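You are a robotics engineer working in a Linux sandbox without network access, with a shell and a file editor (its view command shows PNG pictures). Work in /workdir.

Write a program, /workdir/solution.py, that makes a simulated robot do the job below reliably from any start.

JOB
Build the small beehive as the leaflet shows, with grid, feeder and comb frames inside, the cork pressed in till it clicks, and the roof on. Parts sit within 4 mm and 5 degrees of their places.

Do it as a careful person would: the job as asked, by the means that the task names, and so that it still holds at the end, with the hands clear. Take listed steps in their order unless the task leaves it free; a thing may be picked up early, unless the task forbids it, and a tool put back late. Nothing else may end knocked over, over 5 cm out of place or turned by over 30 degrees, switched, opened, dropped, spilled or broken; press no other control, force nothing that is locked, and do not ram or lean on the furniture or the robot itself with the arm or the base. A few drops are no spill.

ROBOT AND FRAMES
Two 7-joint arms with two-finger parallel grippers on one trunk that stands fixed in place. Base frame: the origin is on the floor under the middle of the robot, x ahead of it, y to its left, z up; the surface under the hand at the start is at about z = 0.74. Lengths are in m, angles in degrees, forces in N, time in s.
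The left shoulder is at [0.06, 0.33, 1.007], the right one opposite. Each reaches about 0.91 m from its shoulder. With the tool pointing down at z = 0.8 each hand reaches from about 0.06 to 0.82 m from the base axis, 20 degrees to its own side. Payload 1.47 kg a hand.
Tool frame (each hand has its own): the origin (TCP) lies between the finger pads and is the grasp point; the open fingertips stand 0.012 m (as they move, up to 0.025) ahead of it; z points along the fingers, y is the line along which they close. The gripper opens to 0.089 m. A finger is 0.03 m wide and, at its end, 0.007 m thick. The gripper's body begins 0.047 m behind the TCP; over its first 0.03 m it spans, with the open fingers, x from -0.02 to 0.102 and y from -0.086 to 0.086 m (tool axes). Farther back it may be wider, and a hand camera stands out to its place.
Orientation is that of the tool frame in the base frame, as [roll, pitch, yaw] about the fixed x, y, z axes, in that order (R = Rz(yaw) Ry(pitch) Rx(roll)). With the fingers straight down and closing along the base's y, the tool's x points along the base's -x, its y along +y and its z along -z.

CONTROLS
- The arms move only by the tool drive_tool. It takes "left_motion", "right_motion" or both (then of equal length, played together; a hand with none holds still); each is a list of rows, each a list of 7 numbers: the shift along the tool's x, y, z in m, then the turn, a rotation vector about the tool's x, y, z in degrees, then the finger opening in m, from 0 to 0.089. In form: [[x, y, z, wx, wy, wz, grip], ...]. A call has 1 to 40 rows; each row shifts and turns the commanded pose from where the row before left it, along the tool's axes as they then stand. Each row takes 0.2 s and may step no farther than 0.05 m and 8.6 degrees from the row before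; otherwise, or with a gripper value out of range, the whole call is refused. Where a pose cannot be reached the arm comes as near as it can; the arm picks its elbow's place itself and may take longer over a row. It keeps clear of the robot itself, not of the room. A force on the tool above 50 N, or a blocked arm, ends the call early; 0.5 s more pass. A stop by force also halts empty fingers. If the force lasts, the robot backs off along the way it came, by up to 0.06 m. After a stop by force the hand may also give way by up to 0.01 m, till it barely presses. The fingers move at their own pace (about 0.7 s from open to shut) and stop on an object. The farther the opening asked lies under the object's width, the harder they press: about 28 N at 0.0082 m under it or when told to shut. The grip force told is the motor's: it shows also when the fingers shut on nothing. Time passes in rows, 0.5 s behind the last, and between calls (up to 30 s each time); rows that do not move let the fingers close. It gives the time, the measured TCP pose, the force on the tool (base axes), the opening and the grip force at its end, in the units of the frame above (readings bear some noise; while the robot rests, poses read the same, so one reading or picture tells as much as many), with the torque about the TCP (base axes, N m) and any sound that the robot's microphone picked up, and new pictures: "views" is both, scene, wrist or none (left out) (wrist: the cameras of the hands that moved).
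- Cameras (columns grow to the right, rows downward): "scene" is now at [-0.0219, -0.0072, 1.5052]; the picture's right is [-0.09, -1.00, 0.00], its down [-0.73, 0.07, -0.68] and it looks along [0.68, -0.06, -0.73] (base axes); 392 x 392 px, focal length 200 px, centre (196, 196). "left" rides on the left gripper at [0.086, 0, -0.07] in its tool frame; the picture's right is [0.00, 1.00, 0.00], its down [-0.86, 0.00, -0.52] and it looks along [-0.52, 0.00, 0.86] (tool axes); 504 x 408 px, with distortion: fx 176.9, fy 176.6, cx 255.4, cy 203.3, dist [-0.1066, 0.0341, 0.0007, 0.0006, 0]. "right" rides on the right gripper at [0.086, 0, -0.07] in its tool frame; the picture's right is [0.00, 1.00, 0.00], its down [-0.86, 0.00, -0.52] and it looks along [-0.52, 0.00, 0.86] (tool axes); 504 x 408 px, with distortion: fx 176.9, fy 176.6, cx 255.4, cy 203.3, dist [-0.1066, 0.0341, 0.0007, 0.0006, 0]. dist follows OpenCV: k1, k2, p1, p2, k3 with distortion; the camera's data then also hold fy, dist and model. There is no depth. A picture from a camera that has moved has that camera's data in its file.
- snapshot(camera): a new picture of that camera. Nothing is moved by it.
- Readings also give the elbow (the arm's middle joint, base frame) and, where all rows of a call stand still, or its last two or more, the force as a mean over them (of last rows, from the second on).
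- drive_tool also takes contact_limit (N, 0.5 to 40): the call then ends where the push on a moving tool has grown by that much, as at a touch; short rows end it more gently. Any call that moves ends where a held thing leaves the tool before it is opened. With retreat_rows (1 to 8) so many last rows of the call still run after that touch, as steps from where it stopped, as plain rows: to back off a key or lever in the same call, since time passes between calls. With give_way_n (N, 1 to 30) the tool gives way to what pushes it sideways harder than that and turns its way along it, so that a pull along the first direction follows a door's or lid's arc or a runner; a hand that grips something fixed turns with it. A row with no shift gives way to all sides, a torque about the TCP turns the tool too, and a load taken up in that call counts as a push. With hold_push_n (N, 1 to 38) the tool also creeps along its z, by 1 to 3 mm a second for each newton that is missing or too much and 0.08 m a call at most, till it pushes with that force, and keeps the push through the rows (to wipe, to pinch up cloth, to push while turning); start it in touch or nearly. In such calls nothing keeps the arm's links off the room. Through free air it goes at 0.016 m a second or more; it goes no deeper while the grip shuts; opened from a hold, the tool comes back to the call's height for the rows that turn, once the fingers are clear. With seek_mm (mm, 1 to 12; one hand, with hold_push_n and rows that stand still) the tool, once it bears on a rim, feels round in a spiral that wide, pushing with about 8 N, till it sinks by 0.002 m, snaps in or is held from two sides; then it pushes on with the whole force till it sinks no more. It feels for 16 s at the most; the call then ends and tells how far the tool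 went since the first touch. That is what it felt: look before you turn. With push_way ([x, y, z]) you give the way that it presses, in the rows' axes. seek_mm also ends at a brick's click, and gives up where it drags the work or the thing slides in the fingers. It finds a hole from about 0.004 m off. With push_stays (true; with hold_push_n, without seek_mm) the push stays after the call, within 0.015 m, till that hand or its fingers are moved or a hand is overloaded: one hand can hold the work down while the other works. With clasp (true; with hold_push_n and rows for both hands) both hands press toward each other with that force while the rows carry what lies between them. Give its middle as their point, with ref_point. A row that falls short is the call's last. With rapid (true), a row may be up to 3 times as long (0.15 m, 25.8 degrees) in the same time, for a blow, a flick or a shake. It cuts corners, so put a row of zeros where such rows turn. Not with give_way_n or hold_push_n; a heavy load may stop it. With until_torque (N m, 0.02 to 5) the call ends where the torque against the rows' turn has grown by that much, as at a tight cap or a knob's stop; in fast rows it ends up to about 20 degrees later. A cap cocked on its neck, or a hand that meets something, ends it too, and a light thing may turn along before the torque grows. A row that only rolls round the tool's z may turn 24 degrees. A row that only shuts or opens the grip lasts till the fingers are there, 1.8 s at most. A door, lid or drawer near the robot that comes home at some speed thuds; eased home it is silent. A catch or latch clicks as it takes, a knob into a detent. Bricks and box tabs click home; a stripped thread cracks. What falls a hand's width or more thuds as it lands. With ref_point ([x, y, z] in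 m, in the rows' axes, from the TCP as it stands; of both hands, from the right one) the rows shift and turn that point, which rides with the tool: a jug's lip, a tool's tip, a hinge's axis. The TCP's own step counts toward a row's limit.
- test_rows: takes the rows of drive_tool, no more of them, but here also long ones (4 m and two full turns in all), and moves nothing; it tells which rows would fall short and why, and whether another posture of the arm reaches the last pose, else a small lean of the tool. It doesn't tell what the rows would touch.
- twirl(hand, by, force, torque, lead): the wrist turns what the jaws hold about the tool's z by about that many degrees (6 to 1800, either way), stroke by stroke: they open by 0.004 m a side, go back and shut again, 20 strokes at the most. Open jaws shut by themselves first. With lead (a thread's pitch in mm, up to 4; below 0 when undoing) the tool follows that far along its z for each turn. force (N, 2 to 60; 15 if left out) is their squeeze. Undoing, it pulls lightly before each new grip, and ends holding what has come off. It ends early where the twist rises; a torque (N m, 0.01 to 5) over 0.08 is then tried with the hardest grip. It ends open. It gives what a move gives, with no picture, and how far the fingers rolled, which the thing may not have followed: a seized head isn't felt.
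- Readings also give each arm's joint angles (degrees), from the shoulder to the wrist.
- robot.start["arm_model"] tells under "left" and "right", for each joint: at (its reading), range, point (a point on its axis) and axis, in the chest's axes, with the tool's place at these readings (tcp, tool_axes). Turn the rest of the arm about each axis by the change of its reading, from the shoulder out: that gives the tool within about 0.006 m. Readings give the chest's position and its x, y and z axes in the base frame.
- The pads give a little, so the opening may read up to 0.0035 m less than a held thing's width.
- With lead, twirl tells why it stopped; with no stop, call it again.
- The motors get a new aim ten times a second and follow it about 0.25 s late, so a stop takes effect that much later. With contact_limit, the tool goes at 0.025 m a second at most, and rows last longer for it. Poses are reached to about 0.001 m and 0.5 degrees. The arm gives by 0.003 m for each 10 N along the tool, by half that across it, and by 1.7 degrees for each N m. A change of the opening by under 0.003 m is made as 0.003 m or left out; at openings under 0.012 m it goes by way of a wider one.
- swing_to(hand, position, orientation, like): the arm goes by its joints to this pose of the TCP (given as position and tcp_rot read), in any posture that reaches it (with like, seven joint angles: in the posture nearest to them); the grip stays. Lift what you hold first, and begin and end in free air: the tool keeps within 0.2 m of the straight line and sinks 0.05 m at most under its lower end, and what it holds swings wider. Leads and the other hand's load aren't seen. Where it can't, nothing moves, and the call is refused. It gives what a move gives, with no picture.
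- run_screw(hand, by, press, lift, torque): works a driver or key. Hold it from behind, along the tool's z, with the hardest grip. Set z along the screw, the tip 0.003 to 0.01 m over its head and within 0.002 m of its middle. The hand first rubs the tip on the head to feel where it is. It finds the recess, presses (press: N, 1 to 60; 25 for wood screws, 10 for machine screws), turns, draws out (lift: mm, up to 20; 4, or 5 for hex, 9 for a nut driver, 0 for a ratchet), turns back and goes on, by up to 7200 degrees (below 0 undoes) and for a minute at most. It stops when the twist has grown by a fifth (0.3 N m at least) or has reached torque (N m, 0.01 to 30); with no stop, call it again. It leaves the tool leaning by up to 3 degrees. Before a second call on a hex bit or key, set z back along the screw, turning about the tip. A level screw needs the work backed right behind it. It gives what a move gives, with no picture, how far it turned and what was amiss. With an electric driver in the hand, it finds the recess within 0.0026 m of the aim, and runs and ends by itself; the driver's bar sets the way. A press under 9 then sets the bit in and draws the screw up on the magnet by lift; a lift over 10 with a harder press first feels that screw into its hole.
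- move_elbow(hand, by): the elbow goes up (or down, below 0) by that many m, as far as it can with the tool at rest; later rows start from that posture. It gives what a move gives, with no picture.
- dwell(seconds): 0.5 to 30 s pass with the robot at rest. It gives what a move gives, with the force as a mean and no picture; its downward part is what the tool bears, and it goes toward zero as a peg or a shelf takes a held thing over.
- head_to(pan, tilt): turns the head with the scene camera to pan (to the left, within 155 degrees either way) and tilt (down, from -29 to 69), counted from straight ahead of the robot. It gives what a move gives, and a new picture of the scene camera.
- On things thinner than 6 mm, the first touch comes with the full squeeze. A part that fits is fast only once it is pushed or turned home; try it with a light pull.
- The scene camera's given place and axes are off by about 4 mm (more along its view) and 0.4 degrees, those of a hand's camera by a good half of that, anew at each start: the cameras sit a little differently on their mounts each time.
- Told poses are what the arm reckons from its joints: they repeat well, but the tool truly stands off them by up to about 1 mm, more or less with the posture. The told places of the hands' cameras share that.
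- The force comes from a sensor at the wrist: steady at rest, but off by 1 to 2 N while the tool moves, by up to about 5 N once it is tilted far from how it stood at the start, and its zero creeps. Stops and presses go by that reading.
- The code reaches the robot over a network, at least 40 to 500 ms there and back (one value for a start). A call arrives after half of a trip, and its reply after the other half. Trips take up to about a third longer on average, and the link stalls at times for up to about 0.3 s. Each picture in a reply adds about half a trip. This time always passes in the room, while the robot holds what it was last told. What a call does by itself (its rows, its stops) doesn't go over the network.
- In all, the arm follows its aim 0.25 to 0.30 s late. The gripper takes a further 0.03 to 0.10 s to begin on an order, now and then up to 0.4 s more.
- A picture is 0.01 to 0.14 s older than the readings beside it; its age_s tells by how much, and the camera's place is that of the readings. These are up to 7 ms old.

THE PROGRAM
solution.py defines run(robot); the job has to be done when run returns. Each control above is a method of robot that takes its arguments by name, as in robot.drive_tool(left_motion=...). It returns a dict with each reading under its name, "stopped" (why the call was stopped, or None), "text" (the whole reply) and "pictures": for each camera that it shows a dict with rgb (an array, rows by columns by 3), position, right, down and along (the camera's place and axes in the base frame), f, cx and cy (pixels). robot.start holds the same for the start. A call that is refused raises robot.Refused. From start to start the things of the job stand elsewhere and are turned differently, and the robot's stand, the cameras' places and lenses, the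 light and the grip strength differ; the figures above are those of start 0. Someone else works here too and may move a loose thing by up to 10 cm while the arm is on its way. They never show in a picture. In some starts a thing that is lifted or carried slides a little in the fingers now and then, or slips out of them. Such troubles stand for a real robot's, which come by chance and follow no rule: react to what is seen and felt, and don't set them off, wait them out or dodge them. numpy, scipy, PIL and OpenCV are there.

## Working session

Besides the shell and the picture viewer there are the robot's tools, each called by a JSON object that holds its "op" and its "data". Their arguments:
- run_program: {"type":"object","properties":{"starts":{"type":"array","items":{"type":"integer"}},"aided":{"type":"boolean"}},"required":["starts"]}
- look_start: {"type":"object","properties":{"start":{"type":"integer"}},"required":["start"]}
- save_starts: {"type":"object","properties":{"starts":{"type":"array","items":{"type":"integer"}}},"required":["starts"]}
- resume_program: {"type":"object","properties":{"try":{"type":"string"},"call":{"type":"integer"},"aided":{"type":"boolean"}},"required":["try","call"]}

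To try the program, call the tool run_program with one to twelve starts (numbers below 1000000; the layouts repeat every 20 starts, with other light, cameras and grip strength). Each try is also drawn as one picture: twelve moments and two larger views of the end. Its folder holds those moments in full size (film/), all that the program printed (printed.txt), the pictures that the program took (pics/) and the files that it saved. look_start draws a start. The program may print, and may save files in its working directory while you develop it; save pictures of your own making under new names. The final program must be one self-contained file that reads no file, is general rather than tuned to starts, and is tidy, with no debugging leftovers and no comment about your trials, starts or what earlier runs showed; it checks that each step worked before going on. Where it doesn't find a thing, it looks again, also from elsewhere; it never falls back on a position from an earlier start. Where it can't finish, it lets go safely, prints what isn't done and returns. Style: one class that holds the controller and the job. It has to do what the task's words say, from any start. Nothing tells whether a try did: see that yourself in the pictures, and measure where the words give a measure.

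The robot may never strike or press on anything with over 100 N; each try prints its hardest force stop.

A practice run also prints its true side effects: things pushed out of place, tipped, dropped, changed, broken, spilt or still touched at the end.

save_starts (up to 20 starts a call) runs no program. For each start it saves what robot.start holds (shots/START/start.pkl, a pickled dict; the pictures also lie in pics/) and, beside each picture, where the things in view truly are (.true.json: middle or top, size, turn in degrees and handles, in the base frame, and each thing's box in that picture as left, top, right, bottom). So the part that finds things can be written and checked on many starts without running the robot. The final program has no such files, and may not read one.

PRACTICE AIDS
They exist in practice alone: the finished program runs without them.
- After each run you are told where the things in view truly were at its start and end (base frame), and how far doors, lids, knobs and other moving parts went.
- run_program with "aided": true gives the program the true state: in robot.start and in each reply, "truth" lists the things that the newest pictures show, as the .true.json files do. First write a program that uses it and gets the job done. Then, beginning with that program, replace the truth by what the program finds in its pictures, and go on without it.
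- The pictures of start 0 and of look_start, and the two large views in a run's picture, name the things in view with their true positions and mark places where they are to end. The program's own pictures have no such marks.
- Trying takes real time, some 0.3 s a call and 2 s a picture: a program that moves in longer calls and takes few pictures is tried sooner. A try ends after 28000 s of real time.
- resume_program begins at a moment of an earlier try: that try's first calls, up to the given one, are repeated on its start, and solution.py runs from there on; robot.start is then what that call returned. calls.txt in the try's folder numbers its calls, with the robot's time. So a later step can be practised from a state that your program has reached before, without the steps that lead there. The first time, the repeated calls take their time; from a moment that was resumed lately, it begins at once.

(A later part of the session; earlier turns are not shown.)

```bash
cd /workdir && ls -la . src dev runs && cat src/p1_geo.py
```

```text
.:
total 48
drwxr-xr-x  9 agent agent 4096 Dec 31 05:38 .
drwxr-xr-x 22 root  root  4096 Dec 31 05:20 ..
drwxr-xr-x  2 agent agent 4096 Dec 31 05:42 dev
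drwxr-xr-x  2 agent agent 4096 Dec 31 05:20 pics
drwxr-xr-x 10 agent agent 4096 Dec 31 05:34 runs
drwxr-xr-x 22 agent agent 4096 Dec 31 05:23 shots
-rw-r--r--  1 agent agent 4441 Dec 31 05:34 solution.py
drwxr-xr-x  2 agent agent 4096 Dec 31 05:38 src
drwxr-xr-x  3 agent agent 4096 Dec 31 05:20 start0
drwxr-xr-x  2 agent agent 4096 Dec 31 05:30 view

dev:
total 135732
drwxr-xr-x 2 agent agent      4096 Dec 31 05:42 .
drwxr-xr-x 9 agent agent      4096 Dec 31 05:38 ..
-rw-r--r-- 1 agent agent      5868 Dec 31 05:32 ba.py
-rw-r--r-- 1 agent agent      2612 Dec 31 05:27 base.py
-rw-r--r-- 1 agent agent       541 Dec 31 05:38 col1.py
-rw-r--r-- 1 agent agent      1578 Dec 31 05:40 col2.py
-rw-r--r-- 1 agent agent       790 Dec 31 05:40 col3.py
-rw-r--r-- 1 agent agent   3124312 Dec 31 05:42 cols.pkl
-rw-r--r-- 1 agent agent       482 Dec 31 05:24 e1.py
-rw-r--r-- 1 agent agent       424 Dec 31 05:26 e2.py
-rw-r--r-- 1 agent agent      1447 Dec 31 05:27 e3.py
-rw-r--r-- 1 agent agent      1829 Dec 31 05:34 e4.py
-rw-r--r-- 1 agent agent       492 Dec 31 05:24 lay.py
-rw-r--r-- 1 agent agent       898 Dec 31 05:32 m1.py
-rw-r--r-- 1 agent agent      1760 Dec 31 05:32 m2.pkl
-rw-r--r-- 1 agent agent      1661 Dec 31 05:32 m2.py
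-rw-r--r-- 1 agent agent       838 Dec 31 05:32 m2v.py
-rw-r--r-- 1 agent agent      2495 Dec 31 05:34 m3.pkl
-rw-r--r-- 1 agent agent      1600 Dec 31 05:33 m3.py
-rw-r--r-- 1 agent agent      2912 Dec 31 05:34 m4.py
-rw-r--r-- 1 agent agent       469 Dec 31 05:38 m5.py
-rw-r--r-- 1 agent agent 135760491 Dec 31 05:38 shots.pkl
-rw-r--r-- 1 agent agent       948 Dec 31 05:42 t1.py
-rw-r--r-- 1 agent agent      2364 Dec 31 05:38 tr.py
-rw-r--r-- 1 agent agent      1484 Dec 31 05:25 vis.py

runs:
total 40
drwxr-xr-x 10 agent agent 4096 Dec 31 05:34 .
drwxr-xr-x  9 agent agent 4096 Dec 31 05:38 ..
drwxr-xr-x  3 agent agent 4096 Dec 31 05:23 002_start1
drwxr-xr-x  4 agent agent 4096 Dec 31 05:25 003_start6
drwxr-xr-x  4 agent agent 4096 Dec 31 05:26 004_start1
drwxr-xr-x  4 agent agent 4096 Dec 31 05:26 004_start10
drwxr-xr-x  4 agent agent 4096 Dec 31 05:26 004_start13
drwxr-xr-x  4 agent agent 4096 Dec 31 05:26 004_start6
drwxr-xr-x  4 agent agent 4096 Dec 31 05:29 005_start1
drwxr-xr-x  4 agent agent 4096 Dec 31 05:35 006_start18

src:
total 40
drwxr-xr-x 2 agent agent  4096 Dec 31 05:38 .
drwxr-xr-x 9 agent agent  4096 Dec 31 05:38 ..
-rw-r--r-- 1 agent agent 12896 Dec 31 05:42 p1_geo.py
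-rw-r--r-- 1 agent agent 15968 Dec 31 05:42 p2_vision.py
"""Builds the small beehive in the order of its leaflet.

Every thing is a set of boxes and cylinders.  Things are found by colour and outline, then
measured by fitting their edges to the pictures of the hand cameras, which are calibrated on the
way.  Grips are planned against that model, with a hand-over where one hand cannot do the move.
Poses are 4 x 4 matrices in metres; the tables of shapes are in millimetres.
"""
import functools
import itertools

import cv2
import numpy as np
from scipy.spatial.transform import Rotation

MM = 0.001
TABLE = 0.74
HANDS = ("left", "right")
OTHER = {"left": "right", "right": "left"}
SIDE = {"left": 1, "right": -1}
WIDE_OPEN = 0.089


# ---------------------------------------------------------------------------------------- poses

def shift(x=0.0, y=0.0, z=0.0):
    pose = np.eye(4)
    pose[:3, 3] = x, y, z
    return pose


def turn(axis, degrees):
    pose = np.eye(4)
    pose[:3, :3] = Rotation.from_euler(axis, degrees, degrees=True).as_matrix()
    return pose


def spot(x, y, z, yaw=0):
    """A level pose given in millimetres and degrees."""
    return shift(x * MM, y * MM, z * MM) @ turn("z", yaw)


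def nudge(step):
    """The pose for a shift (m) and a rotation vector (rad)."""
    pose = shift(*step[:3])
    pose[:3, :3] = cv2.Rodrigues(np.array(step[3:], float))[0]
    return pose


inverse = np.linalg.inv


def apply(pose, points):
    return points @ pose[:3, :3].T + pose[:3, 3]


def length(vectors):
    return np.linalg.norm(vectors, axis=-1)


def unit(vectors):
    return vectors / (length(vectors)[..., None] + 1e-12)


def angle_between(first, second):
    return np.degrees(Rotation.from_matrix(first[:3, :3].T @ second[:3, :3]).magnitude())


def pointing_down(x, y, z, yaw=0):
    """A tool pose with the fingers down; at yaw 0 the camera is on the robot's side."""
    return shift(x, y, z) @ turn("z", yaw) @ turn("y", 180)


def between(start, end, step, spin=0, degrees=8.0):
    """Poses along the straight way to `end`, with `spin` more degrees about the tool's z."""
    way = end[:3, 3] - start[:3, 3]
    rotation = Rotation.from_matrix(start[:3, :3].T @ end[:3, :3]).as_rotvec()
    swept = np.hypot(np.degrees(length(rotation[:2])), np.degrees(rotation[2]) + spin)
    count = max(1, int(np.ceil(max(length(way) / step, swept / degrees))))
    return [shift(*way * share) @ start @ nudge([0, 0, 0, *rotation * share])
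            @ turn("z", spin * share) for share in np.arange(1, count + 1) / count]


# --------------------------------------------------------------------------------------- shapes

def box(material, *limits):
    return material, np.sort(np.reshape(limits, (3, 2))) * MM, False


def cylinder(material, x, radius, low, high):
    return material, np.array([[x - radius, x + radius], [-radius, radius], [low, high]]) * MM, True


def long_wall(material, inward):
    teeth = ((-94.5, -77), (-59, -41), (-23, -5), (13, 94.5))
    return ([box(material, -94.5, 94.5, -4, 4, 0, 80)]
            + [box(material, *tooth, -4, 4, 80, 90) for tooth in teeth]
            + [box("pine", x, x + 4, 4 * inward, 9 * inward, 16, 88) for x in (28.5, 40.5)])


SHAPES = {
    "hive": [box("pine", -115, 115, -75, 75, 0, 15), box("yellow", -80, 0, -105, -75, 0, 14.5)]
    + [box("pine", a * x0, a * x1, b * y0, b * y1, 15, 135) for a in (1, -1) for b in (1, -1)
       for x0, x1, y0, y1 in ((96, 115, 56, 75), (89, 96, 66.5, 75), (89, 97.5, 49, 57.5),
                              (106.5, 115, 49, 56))],
    "rack": [box("walnut", -150, 150, -165, 165, 0, 15), box("walnut", -114, -106, 86, 98, 15, 63)]
    + [box("walnut", x - half, x + half, y + s * slot, y + s * (slot + 6), 15, 26) for s in (1, -1)
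       for x, y, half, slot in ((40, 70, 83, 4.4), (40, 135, 83, 4.4), (74, 0, 55, 4.4),
                                (-74, 0, 55, 4.4), (-74, -66, 55, 3.6), (74, -66, 50, 5.4),
                                (74, -132, 50, 5.4), (-74, -132, 50, 5.4), (-110, 110, 23, 2.4))],
    "leaflet": [box("white", -210, 210, 0, 3, 0, 320)],
    "yellow wall": long_wall("yellow", 1)
    + [box("metal", -40 + s * x, -40 + s * 27.7, *y, 14, 39.5) for s in (1, -1)
       for x, y in ((23.8, (-9, -4)), (17.6, (-11, -9)))],
    "blue wall": long_wall("blue", -1),
    "white wall": [box("white", -55, 55, -4, 4, 0, 90)],
    "grid": [box("red", -57, 57, -3, 3, 0, 89)],
    "frame": [box("lath", -66, 66, -8, 8, 74, 82), box("comb", -50, 50, -3, 3, 6, 74),
              box("lath", -50, 50, -5, 5, 0, 6)]
    + [box("lath", s * 50, s * 56, -5, 5, 0, 74) for s in (1, -1)],
    "feeder": [box("white", -25, 25, -4, 4, 60, 84), box("white", -27, 27, -47, 47, 0, 60)],
    "gate": [box("green", -22, 22, -1.8, 1.8, 0, 66), box("green", -9, 9, -22, -1.8, 48, 66)],
    "cover": [cylinder("walnut", 0, 11, 8, 26), box("ply", -105.7, 105.7, -47.7, 47.7, 0, 8),
              cylinder("table", 70, 11, 8, 8.1)]
    + [box("ply", -87.7, 87.7, s * 47.7, s * 65.7, 0, 8) for s in (1, -1)],
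    "cork": [cylinder("cork", 0, 14.5, 8, 24), cylinder("cork", 0, 10.5, 0, 8)],
    "roof": [box("walnut", -55, 55, -9, 9, 50, 70), box("roofing", -125, 125, -85, 85, 0, 50)],
}

# Where the panels stand on the rack, and where each part belongs on the hive floor, step by step.
SLOTS = {"yellow wall": (40, 70), "blue wall": (40, 135), "white wall 1": (74, 0),
         "white wall 2": (-74, 0), "grid": (-74, -66), "frame 1": (74, -66),
         "frame 2": (74, -132), "frame 3": (-74, -132)}
PLACES = {"yellow wall": spot(0, -62, 15), "blue wall": spot(0, 62, 15),
          "white wall 1": spot(102, 0, 15, 90), "white wall 2": spot(-102, 0, 15, 90),
          "grid": spot(36.5, 0, 15, 90), "feeder": spot(69.5, 0, 15),
          "frame 1": spot(4, 0, 21, 90), "frame 2": spot(-32, 0, 21, 90),
          "frame 3": spot(-68, 0, 21, 90), "gate": spot(-40, -68.5, 15),
          "cover": spot(0, 0, 105), "cork": spot(70, 0, 105), "roof": spot(0, 0, 95)}


def kind(name):
    return name.rstrip(" 123")


# The full rack is found by the upper parts of its panels.
SHAPES["panels"] = [(material, np.array([limits[0] + x * MM, limits[1] + y * MM, [0.06, 0.102]]),
                     False)
                    for name, (x, y) in SLOTS.items()
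                    for material, limits, _ in SHAPES[kind(name)][:1] if material != "lath"]


def contains(boxes, points):
    """For each point and each box, whether the point lies inside."""
    return ((points[:, None] > boxes[..., 0]) & (points[:, None] < boxes[..., 1])).all(2)


def corners(boxes):
    return boxes[:, np.arange(3), list(itertools.product((0, 1), repeat=3))]


def solid_edges(limits, is_round):
    """Rows of point, direction and the two outward normals along the edges of one solid."""
    axes, rows = np.eye(3), []
    if is_round:
        radius = np.ptp(limits[0]) / 2
        for angle, end in itertools.product(np.radians(np.arange(0, 360, 9)), (0, 1)):
            out = np.array([np.cos(angle), np.sin(angle), 0])
            point = np.append(limits[:2].mean(1), limits[2, end]) + radius * out
            rows.append([point, np.cross(axes[2], out), out, axes[2] * (2 * end - 1)])
        return np.array(rows)
    for a, end_b, end_c in itertools.product(range(3), (0, 1), (0, 1)):
        b, c = (a + 1) % 3, (a + 2) % 3
        count = int(np.clip(np.ptp(limits[a]) / (2.5 * MM), 1, 32))
        for along in np.linspace(*limits[a], count + 2)[1:-1]:
            point = along * axes[a] + limits[b, end_b] * axes[b] + limits[c, end_c] * axes[c]
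            rows.append([point, axes[a], axes[b] * (2 * end_b - 1), axes[c] * (2 * end_c - 1)])
    return np.array(rows)


def skin(boxes, count=256):
    """Points spread evenly over the outer faces: their places, normals, boxes and area each."""
    sizes = np.ptp(boxes, axis=2)
    areas = np.repeat(sizes.prod(1)[:, None] / sizes, 2).cumsum()
    draws = np.arange(1, count + 1)[:, None] * np.array([0.8567, 0.7339, 0.6287, 0.5386]) % 1
    owner, axis, end = np.unravel_index(np.searchsorted(areas, draws[:, 0] * areas[-1]),
                                        boxes.shape)
    points = boxes[owner, :, 0] + draws[:, 1:] * sizes[owner]
    points[np.arange(count), axis] = boxes[owner, axis, end]
    normals = np.eye(3)[axis] * (2 * end - 1)[:, None]
    outer = ~contains(boxes, points + 0.05 * MM * normals).any(1)
    return points[outer], normals[outer], owner[outer], areas[-1] / count


@functools.lru_cache(None)
def model(name):
    """A thing's boxes, skin and sharp outer edges, in its own frame."""
    materials, boxes, rounds = (np.array(column) for column in zip(*SHAPES[kind(name)]))
    cores = boxes.copy()
    cores[rounds, :2] = boxes[rounds, :2] * 0.7 + boxes[rounds, :2].mean(2, keepdims=True) * 0.3
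    edges = []
    for material, limits, is_round in zip(materials, boxes, rounds):
        rows = solid_edges(limits, is_round)
        points, first, second = rows[:, 0], rows[:, 2] * 0.4 * MM, rows[:, 3] * 0.4 * MM
        alike = cores[materials == material]
        edges.append(rows[~(contains(alike, points + first - second).any(1)
                            | contains(alike, points - first + second).any(1)
                            | contains(cores, points + first + second).any(1))])
    points = corners(boxes).reshape(-1, 3)
    return {"materials": materials, "boxes": boxes, "rounds": rounds, "cores": cores,
            "edges": np.vstack(edges), "skin": skin((boxes + cores) / 2), "corners": points,
            "middle": (points.min(0) + points.max(0)) / 2, "size": np.ptp(points, axis=0)}


def middle(name, pose):
    return apply(pose, model(name)["middle"])


def fingertip(opening):
    """How far the fingertips stand ahead of the TCP; they swing on links of 55 mm."""
    return np.sqrt(0.055 ** 2 - (opening / 2 - 0.009) ** 2) - 0.030


def hand_boxes(opening):
    """Fingers, links, body, wrist and, last, the camera with its strut, in the tool frame."""
    pad, tip = opening / 2 / MM, fingertip(opening) / MM
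    limits = [(-x, x, s * (pad + inner), s * (pad + outer), tip - back, tip - front)
              for x, inner, outer, front, back in ((15, 0, 7, 0, 9), (15, 0, 13, 9, 42),
                                                   (13, 2, 28, 42, 60), (13, 2, 50, 54, 95))
              for s in (1, -1)]
    limits += [(-23, 23, -53, 53, -60, -47), (-30, 30, -53, 53, -95, -60),
               (-38, 38, -53, 53, -175, -95), (-55, -30, -16, 16, -117, -77),
               (-45, 45, -45, 45, -290, -175), (30, 80, -6, 6, -122, -85),
               (70, 108, -14, 14, -95, -60)]
    return np.sort(np.reshape(limits, (-1, 3, 2))) * MM


def gap(poses, boxes, other_pose, other_boxes):
    """For each pose of a body, how far it stays from another one (separating axes)."""
    poses = inverse(other_pose) @ np.reshape(poses, (-1, 4, 4))
    gaps = []
    for chunk in np.array_split(poses, len(poses) // 200 + 1):
        own = chunk[:, :3, :3].transpose(0, 2, 1)
        fixed = np.broadcast_to(np.eye(3), own.shape)
        crossed = np.cross(own[:, :, None], fixed[:, None]).reshape(-1, 9, 3) + 1e-9
        axes = np.concatenate([own, fixed, unit(crossed)], axis=1)
        local = axes @ chunk[:, :3, :3]
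        first = local @ boxes.mean(2).T + axes @ chunk[:, :3, 3:]
        second = axes @ other_boxes.mean(2).T
        first_half = np.abs(local) @ np.ptp(boxes, axis=2).T / 2
        second_half = np.abs(axes) @ np.ptp(other_boxes, axis=2).T / 2
        apart = (np.abs(first[..., None] - second[:, :, None])
                 - first_half[..., None] - second_half[:, :, None])
        gaps.append(apart.max(1).min((1, 2)))
    return np.concatenate(gaps)


def bounds(boxes):
    return np.stack([boxes[..., 0].min(0), boxes[..., 1].max(0)], axis=1)[None]


def clearance(poses, boxes, bodies):
    """For each pose of a body, its gap to the nearest of the (pose, boxes) in `bodies`."""
    poses = np.reshape(poses, (-1, 4, 4))
    least = np.ones(len(poses))
    for pose, others in bodies:
        gaps = gap(poses, bounds(boxes), pose, bounds(others))
        near = gaps < 0.06
        gaps[near] = gap(poses[near], boxes, pose, others)
        least = np.minimum(least, gaps)
    return least


def hidden(eye, points, bodies):
    """Which of the points have one of the bodies between them and the eye."""
    blocked = np.zeros(len(points), bool)
    for pose, boxes in bodies:
        origin = apply(inverse(pose), eye)
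        rays = (points - eye) @ pose[:3, :3] + 1e-12
        hits = np.flatnonzero(~blocked)
        for limits in (bounds(boxes), boxes):
            cuts = (limits - origin[:, None]) / rays[hits, None, :, None]
            enter = np.minimum(cuts[..., 0], cuts[..., 1]).max(2)
            leave = np.maximum(cuts[..., 0], cuts[..., 1]).min(2)
            hits = hits[((enter < leave) & (enter < 1) & (leave > 0)).any(1)]
        blocked[hits] = True
    return blocked
```

```bash
cd /workdir && cat src/p2_vision.py
```

```text
# --------------------------------------------------------------------------------------- vision

# Typical values and spreads of log(red / green), log(green / blue) and log(brightest channel).
COLOURS = {
    "blue": ((-0.38, -0.26, 4.6), (0.13, 0.13, 0.5)),
    "comb": ((0.42, 1.0, 4.8), (0.12, 0.25, 0.35)),
    "cork": ((0.32, 0.45, 4.95), (0.07, 0.09, 0.35)),
    "green": ((-0.65, 0.6, 4.8), (0.2, 0.2, 0.5)),
    "lath": ((0.1, 0.3, 5.35), (0.08, 0.12, 0.3)),
    "metal": ((0.2, 0.35, 4.3), (0.15, 0.25, 0.5)),
    "pine": ((0.15, 0.4, 5.2), (0.08, 0.13, 0.35)),
    "ply": ((0.25, 0.47, 5.25), (0.08, 0.08, 0.25)),
    "red": ((1.1, 0.29, 4.7), (0.3, 0.2, 0.55)),
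    "roofing": ((-0.32, 0.53, 4.3), (0.09, 0.12, 0.5)),
    "walnut": ((0.3, 0.31, 4.4), (0.07, 0.09, 0.42)),
    "white": ((0.05, 0.13, 5.15), (0.08, 0.11, 0.33)),
    "yellow": ((0.2, 0.95, 5.2), (0.11, 0.22, 0.35)),
    "table": ((-0.04, 0.03, 4.05), (0.07, 0.07, 0.4)),
    "fingers": ((0.0, 0.08, 3.0), (0.1, 0.1, 0.4)),
    "plaster": ((-0.04, 0.2, 4.6), (0.05, 0.06, 0.35)),
    "tiles": ((0.52, 0.36, 4.4), (0.08, 0.08, 0.5)),
}


def make_view(camera, picture, hands):
    """A picture with its lens, its told camera pose and the hands that may hide things in it."""
    left, _, right = np.linalg.svd(
        np.column_stack([picture["right"], picture["down"], picture["along"]]))
    told = shift(*picture["position"])
    told[:3, :3] = left @ right
    return {"camera": camera, "told": told, "pose": told, "hands": hands,
            "image": cv2.GaussianBlur(np.asarray(picture["rgb"], np.float32), (0, 0), 0.6),
            "focal": np.array([picture["f"], picture.get("fy", picture["f"])]),
            "centre": np.array([picture["cx"], picture["cy"]]) - 0.5,
            "distortion": picture.get("dist", np.zeros(5))}


def project(view, points):
    """Pixels of points in the base frame; what lies behind the camera falls far outside."""
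    local = (points - view["pose"][:3, 3]) @ view["pose"][:3, :3]
    depth = np.maximum(local[..., 2], 0.002)
    x, y = local[..., 0] / depth, local[..., 1] / depth
    k1, k2, p1, p2, k3 = view["distortion"]
    square = np.minimum(x * x + y * y, 4.0)
    radial = 1 + square * (k1 + square * (k2 + square * k3))
    radial += 2 * (p1 * np.clip(y, -2, 2) + p2 * np.clip(x, -2, 2))
    return (np.stack([x * radial + p2 * square, y * radial + p1 * square], axis=-1)
            * view["focal"] + view["centre"])


def in_picture(view, pixels, border=5):
    return ((pixels > border) & (pixels < np.array(view["image"].shape[1::-1]) - border)).all(-1)


def sample(image, pixels):
    flat = pixels.reshape(len(pixels), -1, 2).astype(np.float32)
    values = cv2.remap(image, flat, None, cv2.INTER_CUBIC, borderMode=cv2.BORDER_REPLICATE)
    return values.reshape(pixels.shape[:-1] + image.shape[2:])


def opaque(poses):
    return [(pose, model(name)["cores"]) for name, pose in poses.items()]


def visible(view, points, poses):
    shown = in_picture(view, project(view, points))
    shown[shown] = ~hidden(view["pose"][:3, 3], points[shown], opaque(poses) + view["hands"])
    return shown


def visible_edges(view, name, poses):
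    """The edge rows of a thing that this view should show."""
    edges = model(name)["edges"]
    points = apply(poses[name], edges[:, 0] + 0.3 * MM * (edges[:, 2] + edges[:, 3]))
    towards = apply(inverse(poses[name]), view["pose"][:3, 3]) - edges[:, :1]
    facing = ((towards * edges[:, 2:]).sum(2) > 0).any(1)
    return edges[facing][visible(view, points[facing], poses)]


def match_edges(view, edges, pose, span):
    """Seeks a step in colour across each edge, up to `span` pixels away.

    Gives the points, how their pixels move across the edge as they move, and each step's
    distance and weight.
    """
    points = apply(pose, edges[:, 0])
    pixels = project(view, points)
    motion = (project(view, points[:, None] + 1e-5 * np.eye(3)) - pixels[:, None]) / 1e-5
    run = np.einsum("ni,nij->nj", edges[:, 1] @ pose[:3, :3].T, motion)
    along = unit(run)
    across = along[:, ::-1] * [1, -1]
    offsets = np.arange(-span - 1, span + 1.1, 0.5)
    profile = sample(view["image"], pixels[:, None, None]
                     + offsets[:, None, None] * across[:, None, None]
                     + np.array([[-1], [0], [1]]) * along[:, None, None]).mean(2)
    steps = length(profile[:, 2:] - profile[:, :-2])
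    before, step, after = steps[:, :-2], steps[:, 1:-1], steps[:, 2:]
    strength = np.clip((step - 6) / 24, 0, 1) * (step > before) * (step >= after)
    best = np.arange(len(edges)), (strength * np.exp(-(offsets[2:-2] / span) ** 2)).argmax(1)
    refined = (before - after)[best] / np.minimum((before - 2 * step + after)[best], -1e-6) / 4
    weight = strength[best] * np.minimum(length(run) * 2.5 * MM, 1)
    return (points, np.einsum("nij,nj->ni", motion, across),
            offsets[2:-2][best[1]] + np.clip(refined, -0.5, 0.5), weight)


def levers(frame, points, slopes):
    """How the pixels move for shifts along and turns about the axes of a frame."""
    return np.hstack([slopes @ frame[:3, :3],
                      np.cross(points - frame[:3, 3], slopes) @ frame[:3, :3]])


def fit_edges(views, poses, loose, cameras, spans):
    """Moves things and cameras until the things' edges lie on those in the views.

    `loose` lists (names, frame, spread): things that move as one, and how far they may be
    off along and about the axes of that frame.  `cameras` gives that spread for the cameras
    that may be off.  Returns the new poses and a correction for each of these cameras.
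    """
    spread = np.concatenate([group[2] for group in loose] + list(cameras.values()))
    state = np.zeros((len(loose) + len(cameras), 6))
    slots = {camera: len(loose) + i for i, camera in enumerate(cameras)}

    def moved():
        return {**poses, **{name: frame @ nudge(step) @ inverse(frame) @ poses[name]
                            for (names, frame, _), step in zip(loose, state) for name in names}}

    seen = {}
    for turn_number, span in enumerate(spans):
        now, rows, misses, weights = moved(), [], [], []
        for number, view in enumerate(views):
            slot = slots.get(view["camera"])
            if slot is not None:
                view = {**view, "pose": view["pose"] @ nudge(state[slot])}
            for index, (names, frame, _) in enumerate(loose):
                for name in names:
                    if turn_number % 3 == 0:
                        seen[number, name] = visible_edges(view, name, now)
                    if not len(seen[number, name]):
                        continue
                    points, slopes, miss, weight = match_edges(view, seen[number, name],
                                                               now[name], span)
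                    row = np.zeros((len(points), *state.shape))
                    row[:, index] = levers(frame @ shift(*state[index, :3]), points, slopes)
                    if slot is not None:
                        row[:, slot] = -levers(view["pose"], points, slopes)
                    rows.append(row.reshape(len(points), -1))
                    misses.append(miss)
                    weights.append(weight)
        if not rows:
            break
        rows, weights = np.vstack(rows), np.concatenate(weights)
        wanted = np.concatenate(misses) + rows @ state.ravel()
        for scale in (span / 2, span / 3, span / 5, span / 5):
            trust = weights / (1 + ((wanted - rows @ state.ravel()) / scale) ** 2)
            weighted = (rows * spread).T * trust
            state = (spread * np.linalg.solve(weighted @ (rows * spread) + np.eye(len(spread)),
                                              weighted @ wanted)).reshape(state.shape)
    return moved(), {camera: nudge(state[slot]) for camera, slot in slots.items()}


def spread(shifts, turns):
    """How far a pose may be off, from millimetres and degrees."""
    return np.append(np.broadcast_to(shifts, 3) * MM, np.radians(np.broadcast_to(turns, 3)))


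def likeness(view):
    """For each material and pixel, from -1 to 1, how well the colour suits the material."""
    if "likeness" not in view:
        logs = np.log(np.maximum(view["image"], 0) + 12)
        features = [logs[..., 0] - logs[..., 1], logs[..., 1] - logs[..., 2], logs.max(2)]
        misfit = np.array([sum(((feature - mean) / width) ** 2 / 2 + float(np.log(width / 0.15))
                               for feature, mean, width in zip(features, *colour))
                           for colour in COLOURS.values()])
        view["likeness"] = np.clip(1.5 - (misfit - np.minimum(misfit.min(0), 6)) / 1.5,
                                   -1, 1).astype(np.float16)
    return view["likeness"]


def layers(materials):
    return np.array([list(COLOURS).index(material) for material in materials])


def outline(view, pose, boxes):
    """The pixels that a body covers."""
    mask = np.zeros(view["image"].shape[:2], np.uint8)
    points = corners(boxes)
    points = ((points[:, :, None] + points[:, None]) / 2).reshape(len(boxes), -1, 3)
    for pixels in np.clip(project(view, apply(pose, points)), -9000, 9000):
        if in_picture(view, pixels, -40).any():
            cv2.fillConvexPoly(mask, cv2.convexHull(np.round(pixels).astype(np.int32)), 1)
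    return cv2.dilate(mask, np.ones((3, 3))) > 0


def evidence(view, known):
    """The likeness, less what the hands hide and what the known things explain."""
    like = likeness(view)
    explained = np.zeros(like.shape[1:], bool)
    for name, pose in known.items():
        layer = layers(model(name)["materials"])
        for index in set(layer):
            explained |= outline(view, pose, model(name)["boxes"][layer == index]) & (
                (like[index] > -0.5) | (name == "leaflet"))
    gain = np.where(explained, np.minimum(like, 0) / 4, like)
    for body in view["hands"]:
        gain[:, outline(view, *body)] = 0
    gain[:, [0, -1]] = gain[:, :, [0, -1]] = 0
    return gain


def colour_scores(views, gains, name, poses, count=None):
    """For each pose, the area (m^2) over which the thing would show in its own colours."""
    points, normals, owner, area = model(name)["skin"]
    layer = layers(model(name)["materials"])[owner[:count]]
    turned = poses[:, :3, :3].transpose(0, 2, 1)
    points, normals = points[:count] @ turned + poses[:, None, :3, 3], normals[:count] @ turned
    scores = np.zeros(len(poses))
    for view, gain in zip(views, gains):
        facing = np.maximum((unit(view["pose"][:3, 3] - points) * normals).sum(2), 0)
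        pixels = np.clip(project(view, points) + 0.5, 0, np.array(gain.shape[:0:-1]) - 1).astype(int)
        scores += (facing * gain[layer, pixels[..., 1], pixels[..., 0]]).sum(1)
    return scores * area


def agreement(views, name, poses):
    """From 0 to 1, how well the views bear out a thing's pose; None if they hardly show it."""
    found = expected = 0.0
    colours = []
    points, normals, owner, _ = model(name)["skin"]
    points = apply(poses[name], points + 0.3 * MM * normals)
    layer = layers(model(name)["materials"])[owner]
    for view in views:
        edges = visible_edges(view, name, poses)
        if len(edges):
            _, _, miss, weight = match_edges(view, edges, poses[name], 2)
            found += ((np.abs(miss) < 1.2) & (weight > 0.1)).sum()
            expected += len(edges)
        facing = (unit(view["pose"][:3, 3] - points) * (normals @ poses[name][:3, :3].T)).sum(1)
        shown = (facing > 0.2) & visible(view, points, poses)
        columns, rows = np.round(project(view, points[shown])).astype(int).T
        colours.extend(likeness(view)[layer[shown], rows, columns] > -0.9)
    if expected < 15 or len(colours) < 3:
        return None
    return found / expected * min(1.0, np.mean(colours) / 0.7)


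def scatter(name, poses, count, shifts, degrees, upright, random):
    """`count` poses about each of the given ones, the first unchanged, none under the table."""
    steps = random.normal(size=(len(poses), count, 6)) * np.repeat([shifts, np.radians(degrees)], 3)
    steps[:, 0] = 0
    steps = steps.reshape(-1, 6) * ([1, 1, 0, 0, 0, 1] if upright else 1)
    poses, centre = np.repeat(poses, count, axis=0), model(name)["middle"]
    middles = poses[:, :3, :3] @ centre + poses[:, :3, 3] + steps[:, :3]
    poses[:, :3, :3] = Rotation.from_rotvec(steps[:, 3:]).as_matrix() @ poses[:, :3, :3]
    poses[:, :3, 3] = middles - poses[:, :3, :3] @ centre
    if not upright:
        lowest = (poses[:, 2, :3] @ model(name)["corners"].T).min(1)
        poses[:, 2, 3] = np.maximum(poses[:, 2, 3], TABLE - lowest)
    return poses


def likely_spots(views, gains, name, stance, upright, random):
    """The few places on the table with most of a thing's colours."""
    size = np.sort(model(name)["size"])[1]
    step = max(size / 4, 0.008)
    places = np.stack(np.meshgrid(np.arange(0.16, 1.05, step), np.arange(-0.75, 0.75, step),
                                  [0] if upright else [0, 0.05, 0.1]), axis=-1).reshape(-1, 3)
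    poses = np.tile(stance, (len(places), 1, 1))
    poses[:, :3, 3] = places + [0, 0, TABLE]
    tries = int(np.clip(size / 0.015, 2, 16))
    poses = scatter(name, poses, tries, step / 3, 180, upright, random)
    scores = np.concatenate([colour_scores(views, gains, name, chunk, 32)
                             for chunk in np.array_split(poses, len(poses) // 4000 + 1)])
    for _ in range(4):
        best = poses[scores.argmax()]
        if scores.max() <= 0:
            return
        yield best
        scores[length(poses[:, :2, 3] - best[:2, 3]) < size] = 0


def search(views, name, known, upright, near=None):
    """Finds a thing on the table, or about the pose `near`.  Gives its agreement and pose."""
    random = np.random.default_rng(len(views))
    known = {other: pose for other, pose in known.items() if other != name}
    gains = [evidence(view, known) for view in views]
    size = np.sort(model(name)["size"])[1]
    stance = turn("x", -35) if name == "leaflet" else np.eye(4)
    freedom = spread((5, 5, 0), (0, 0, 5)) if upright else spread(5, 10)
    centre = shift(*model(name)["skin"][0].mean(0))
    flips = [np.eye(4)] + [centre @ turn(axis, 180) @ inverse(centre)
                           for axis in ("" if name == "leaflet" else "z" if upright else "xyz")]

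    def climb(poses, count, scales):
        for scale in scales:
            tried = scatter(name, poses, count, scale * size / 5, scale * 20, upright, random)
            scores = colour_scores(views, gains, name, tried, 96 if scale > 0.4 else None)
            scores = scores.reshape(-1, count)
            poses = tried.reshape(-1, count, 4, 4)[np.arange(len(scores)), scores.argmax(1)]
        return poses[np.argsort(-scores.max(1))]

    results = []
    for start in likely_spots(views, gains, name, stance, upright, random) if near is None else [near]:
        poses = scatter(name, start[None], 300 if upright else 1500, size / 4, 180, upright, random)
        poses = poses[np.argsort(-colour_scores(views, gains, name, poses, 96))]
        poses = climb(poses[:6 if upright else 16], 24, (1, 1, 0.7, 0.5, 0.3))
        poses = climb(np.array([poses[0] @ flip for flip in flips] + list(poses[1:len(flips)])),
                      24, (0.4, 0.3, 0.2, 0.15, 0.1, 0.05))
        fits = []
        for pose in poses:
            fitted, _ = fit_edges(views, {**known, name: pose},
                                  [([name], shift(*middle(name, pose)), freedom)], {}, (5, 3, 2))
            score = agreement(views, name, fitted) or 0.0
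            area = colour_scores(views, gains, name, fitted[name][None])[0]
            fits.append((score * area, score, fitted[name]))
        results.append(max(fits, key=lambda fit: fit[0]))
        if results[-1][0] > 0 and results[-1][1] > 0.75:
            break
    return max(results + [(0.0, 0.0, None)], key=lambda fit: fit[0])[1:]
```

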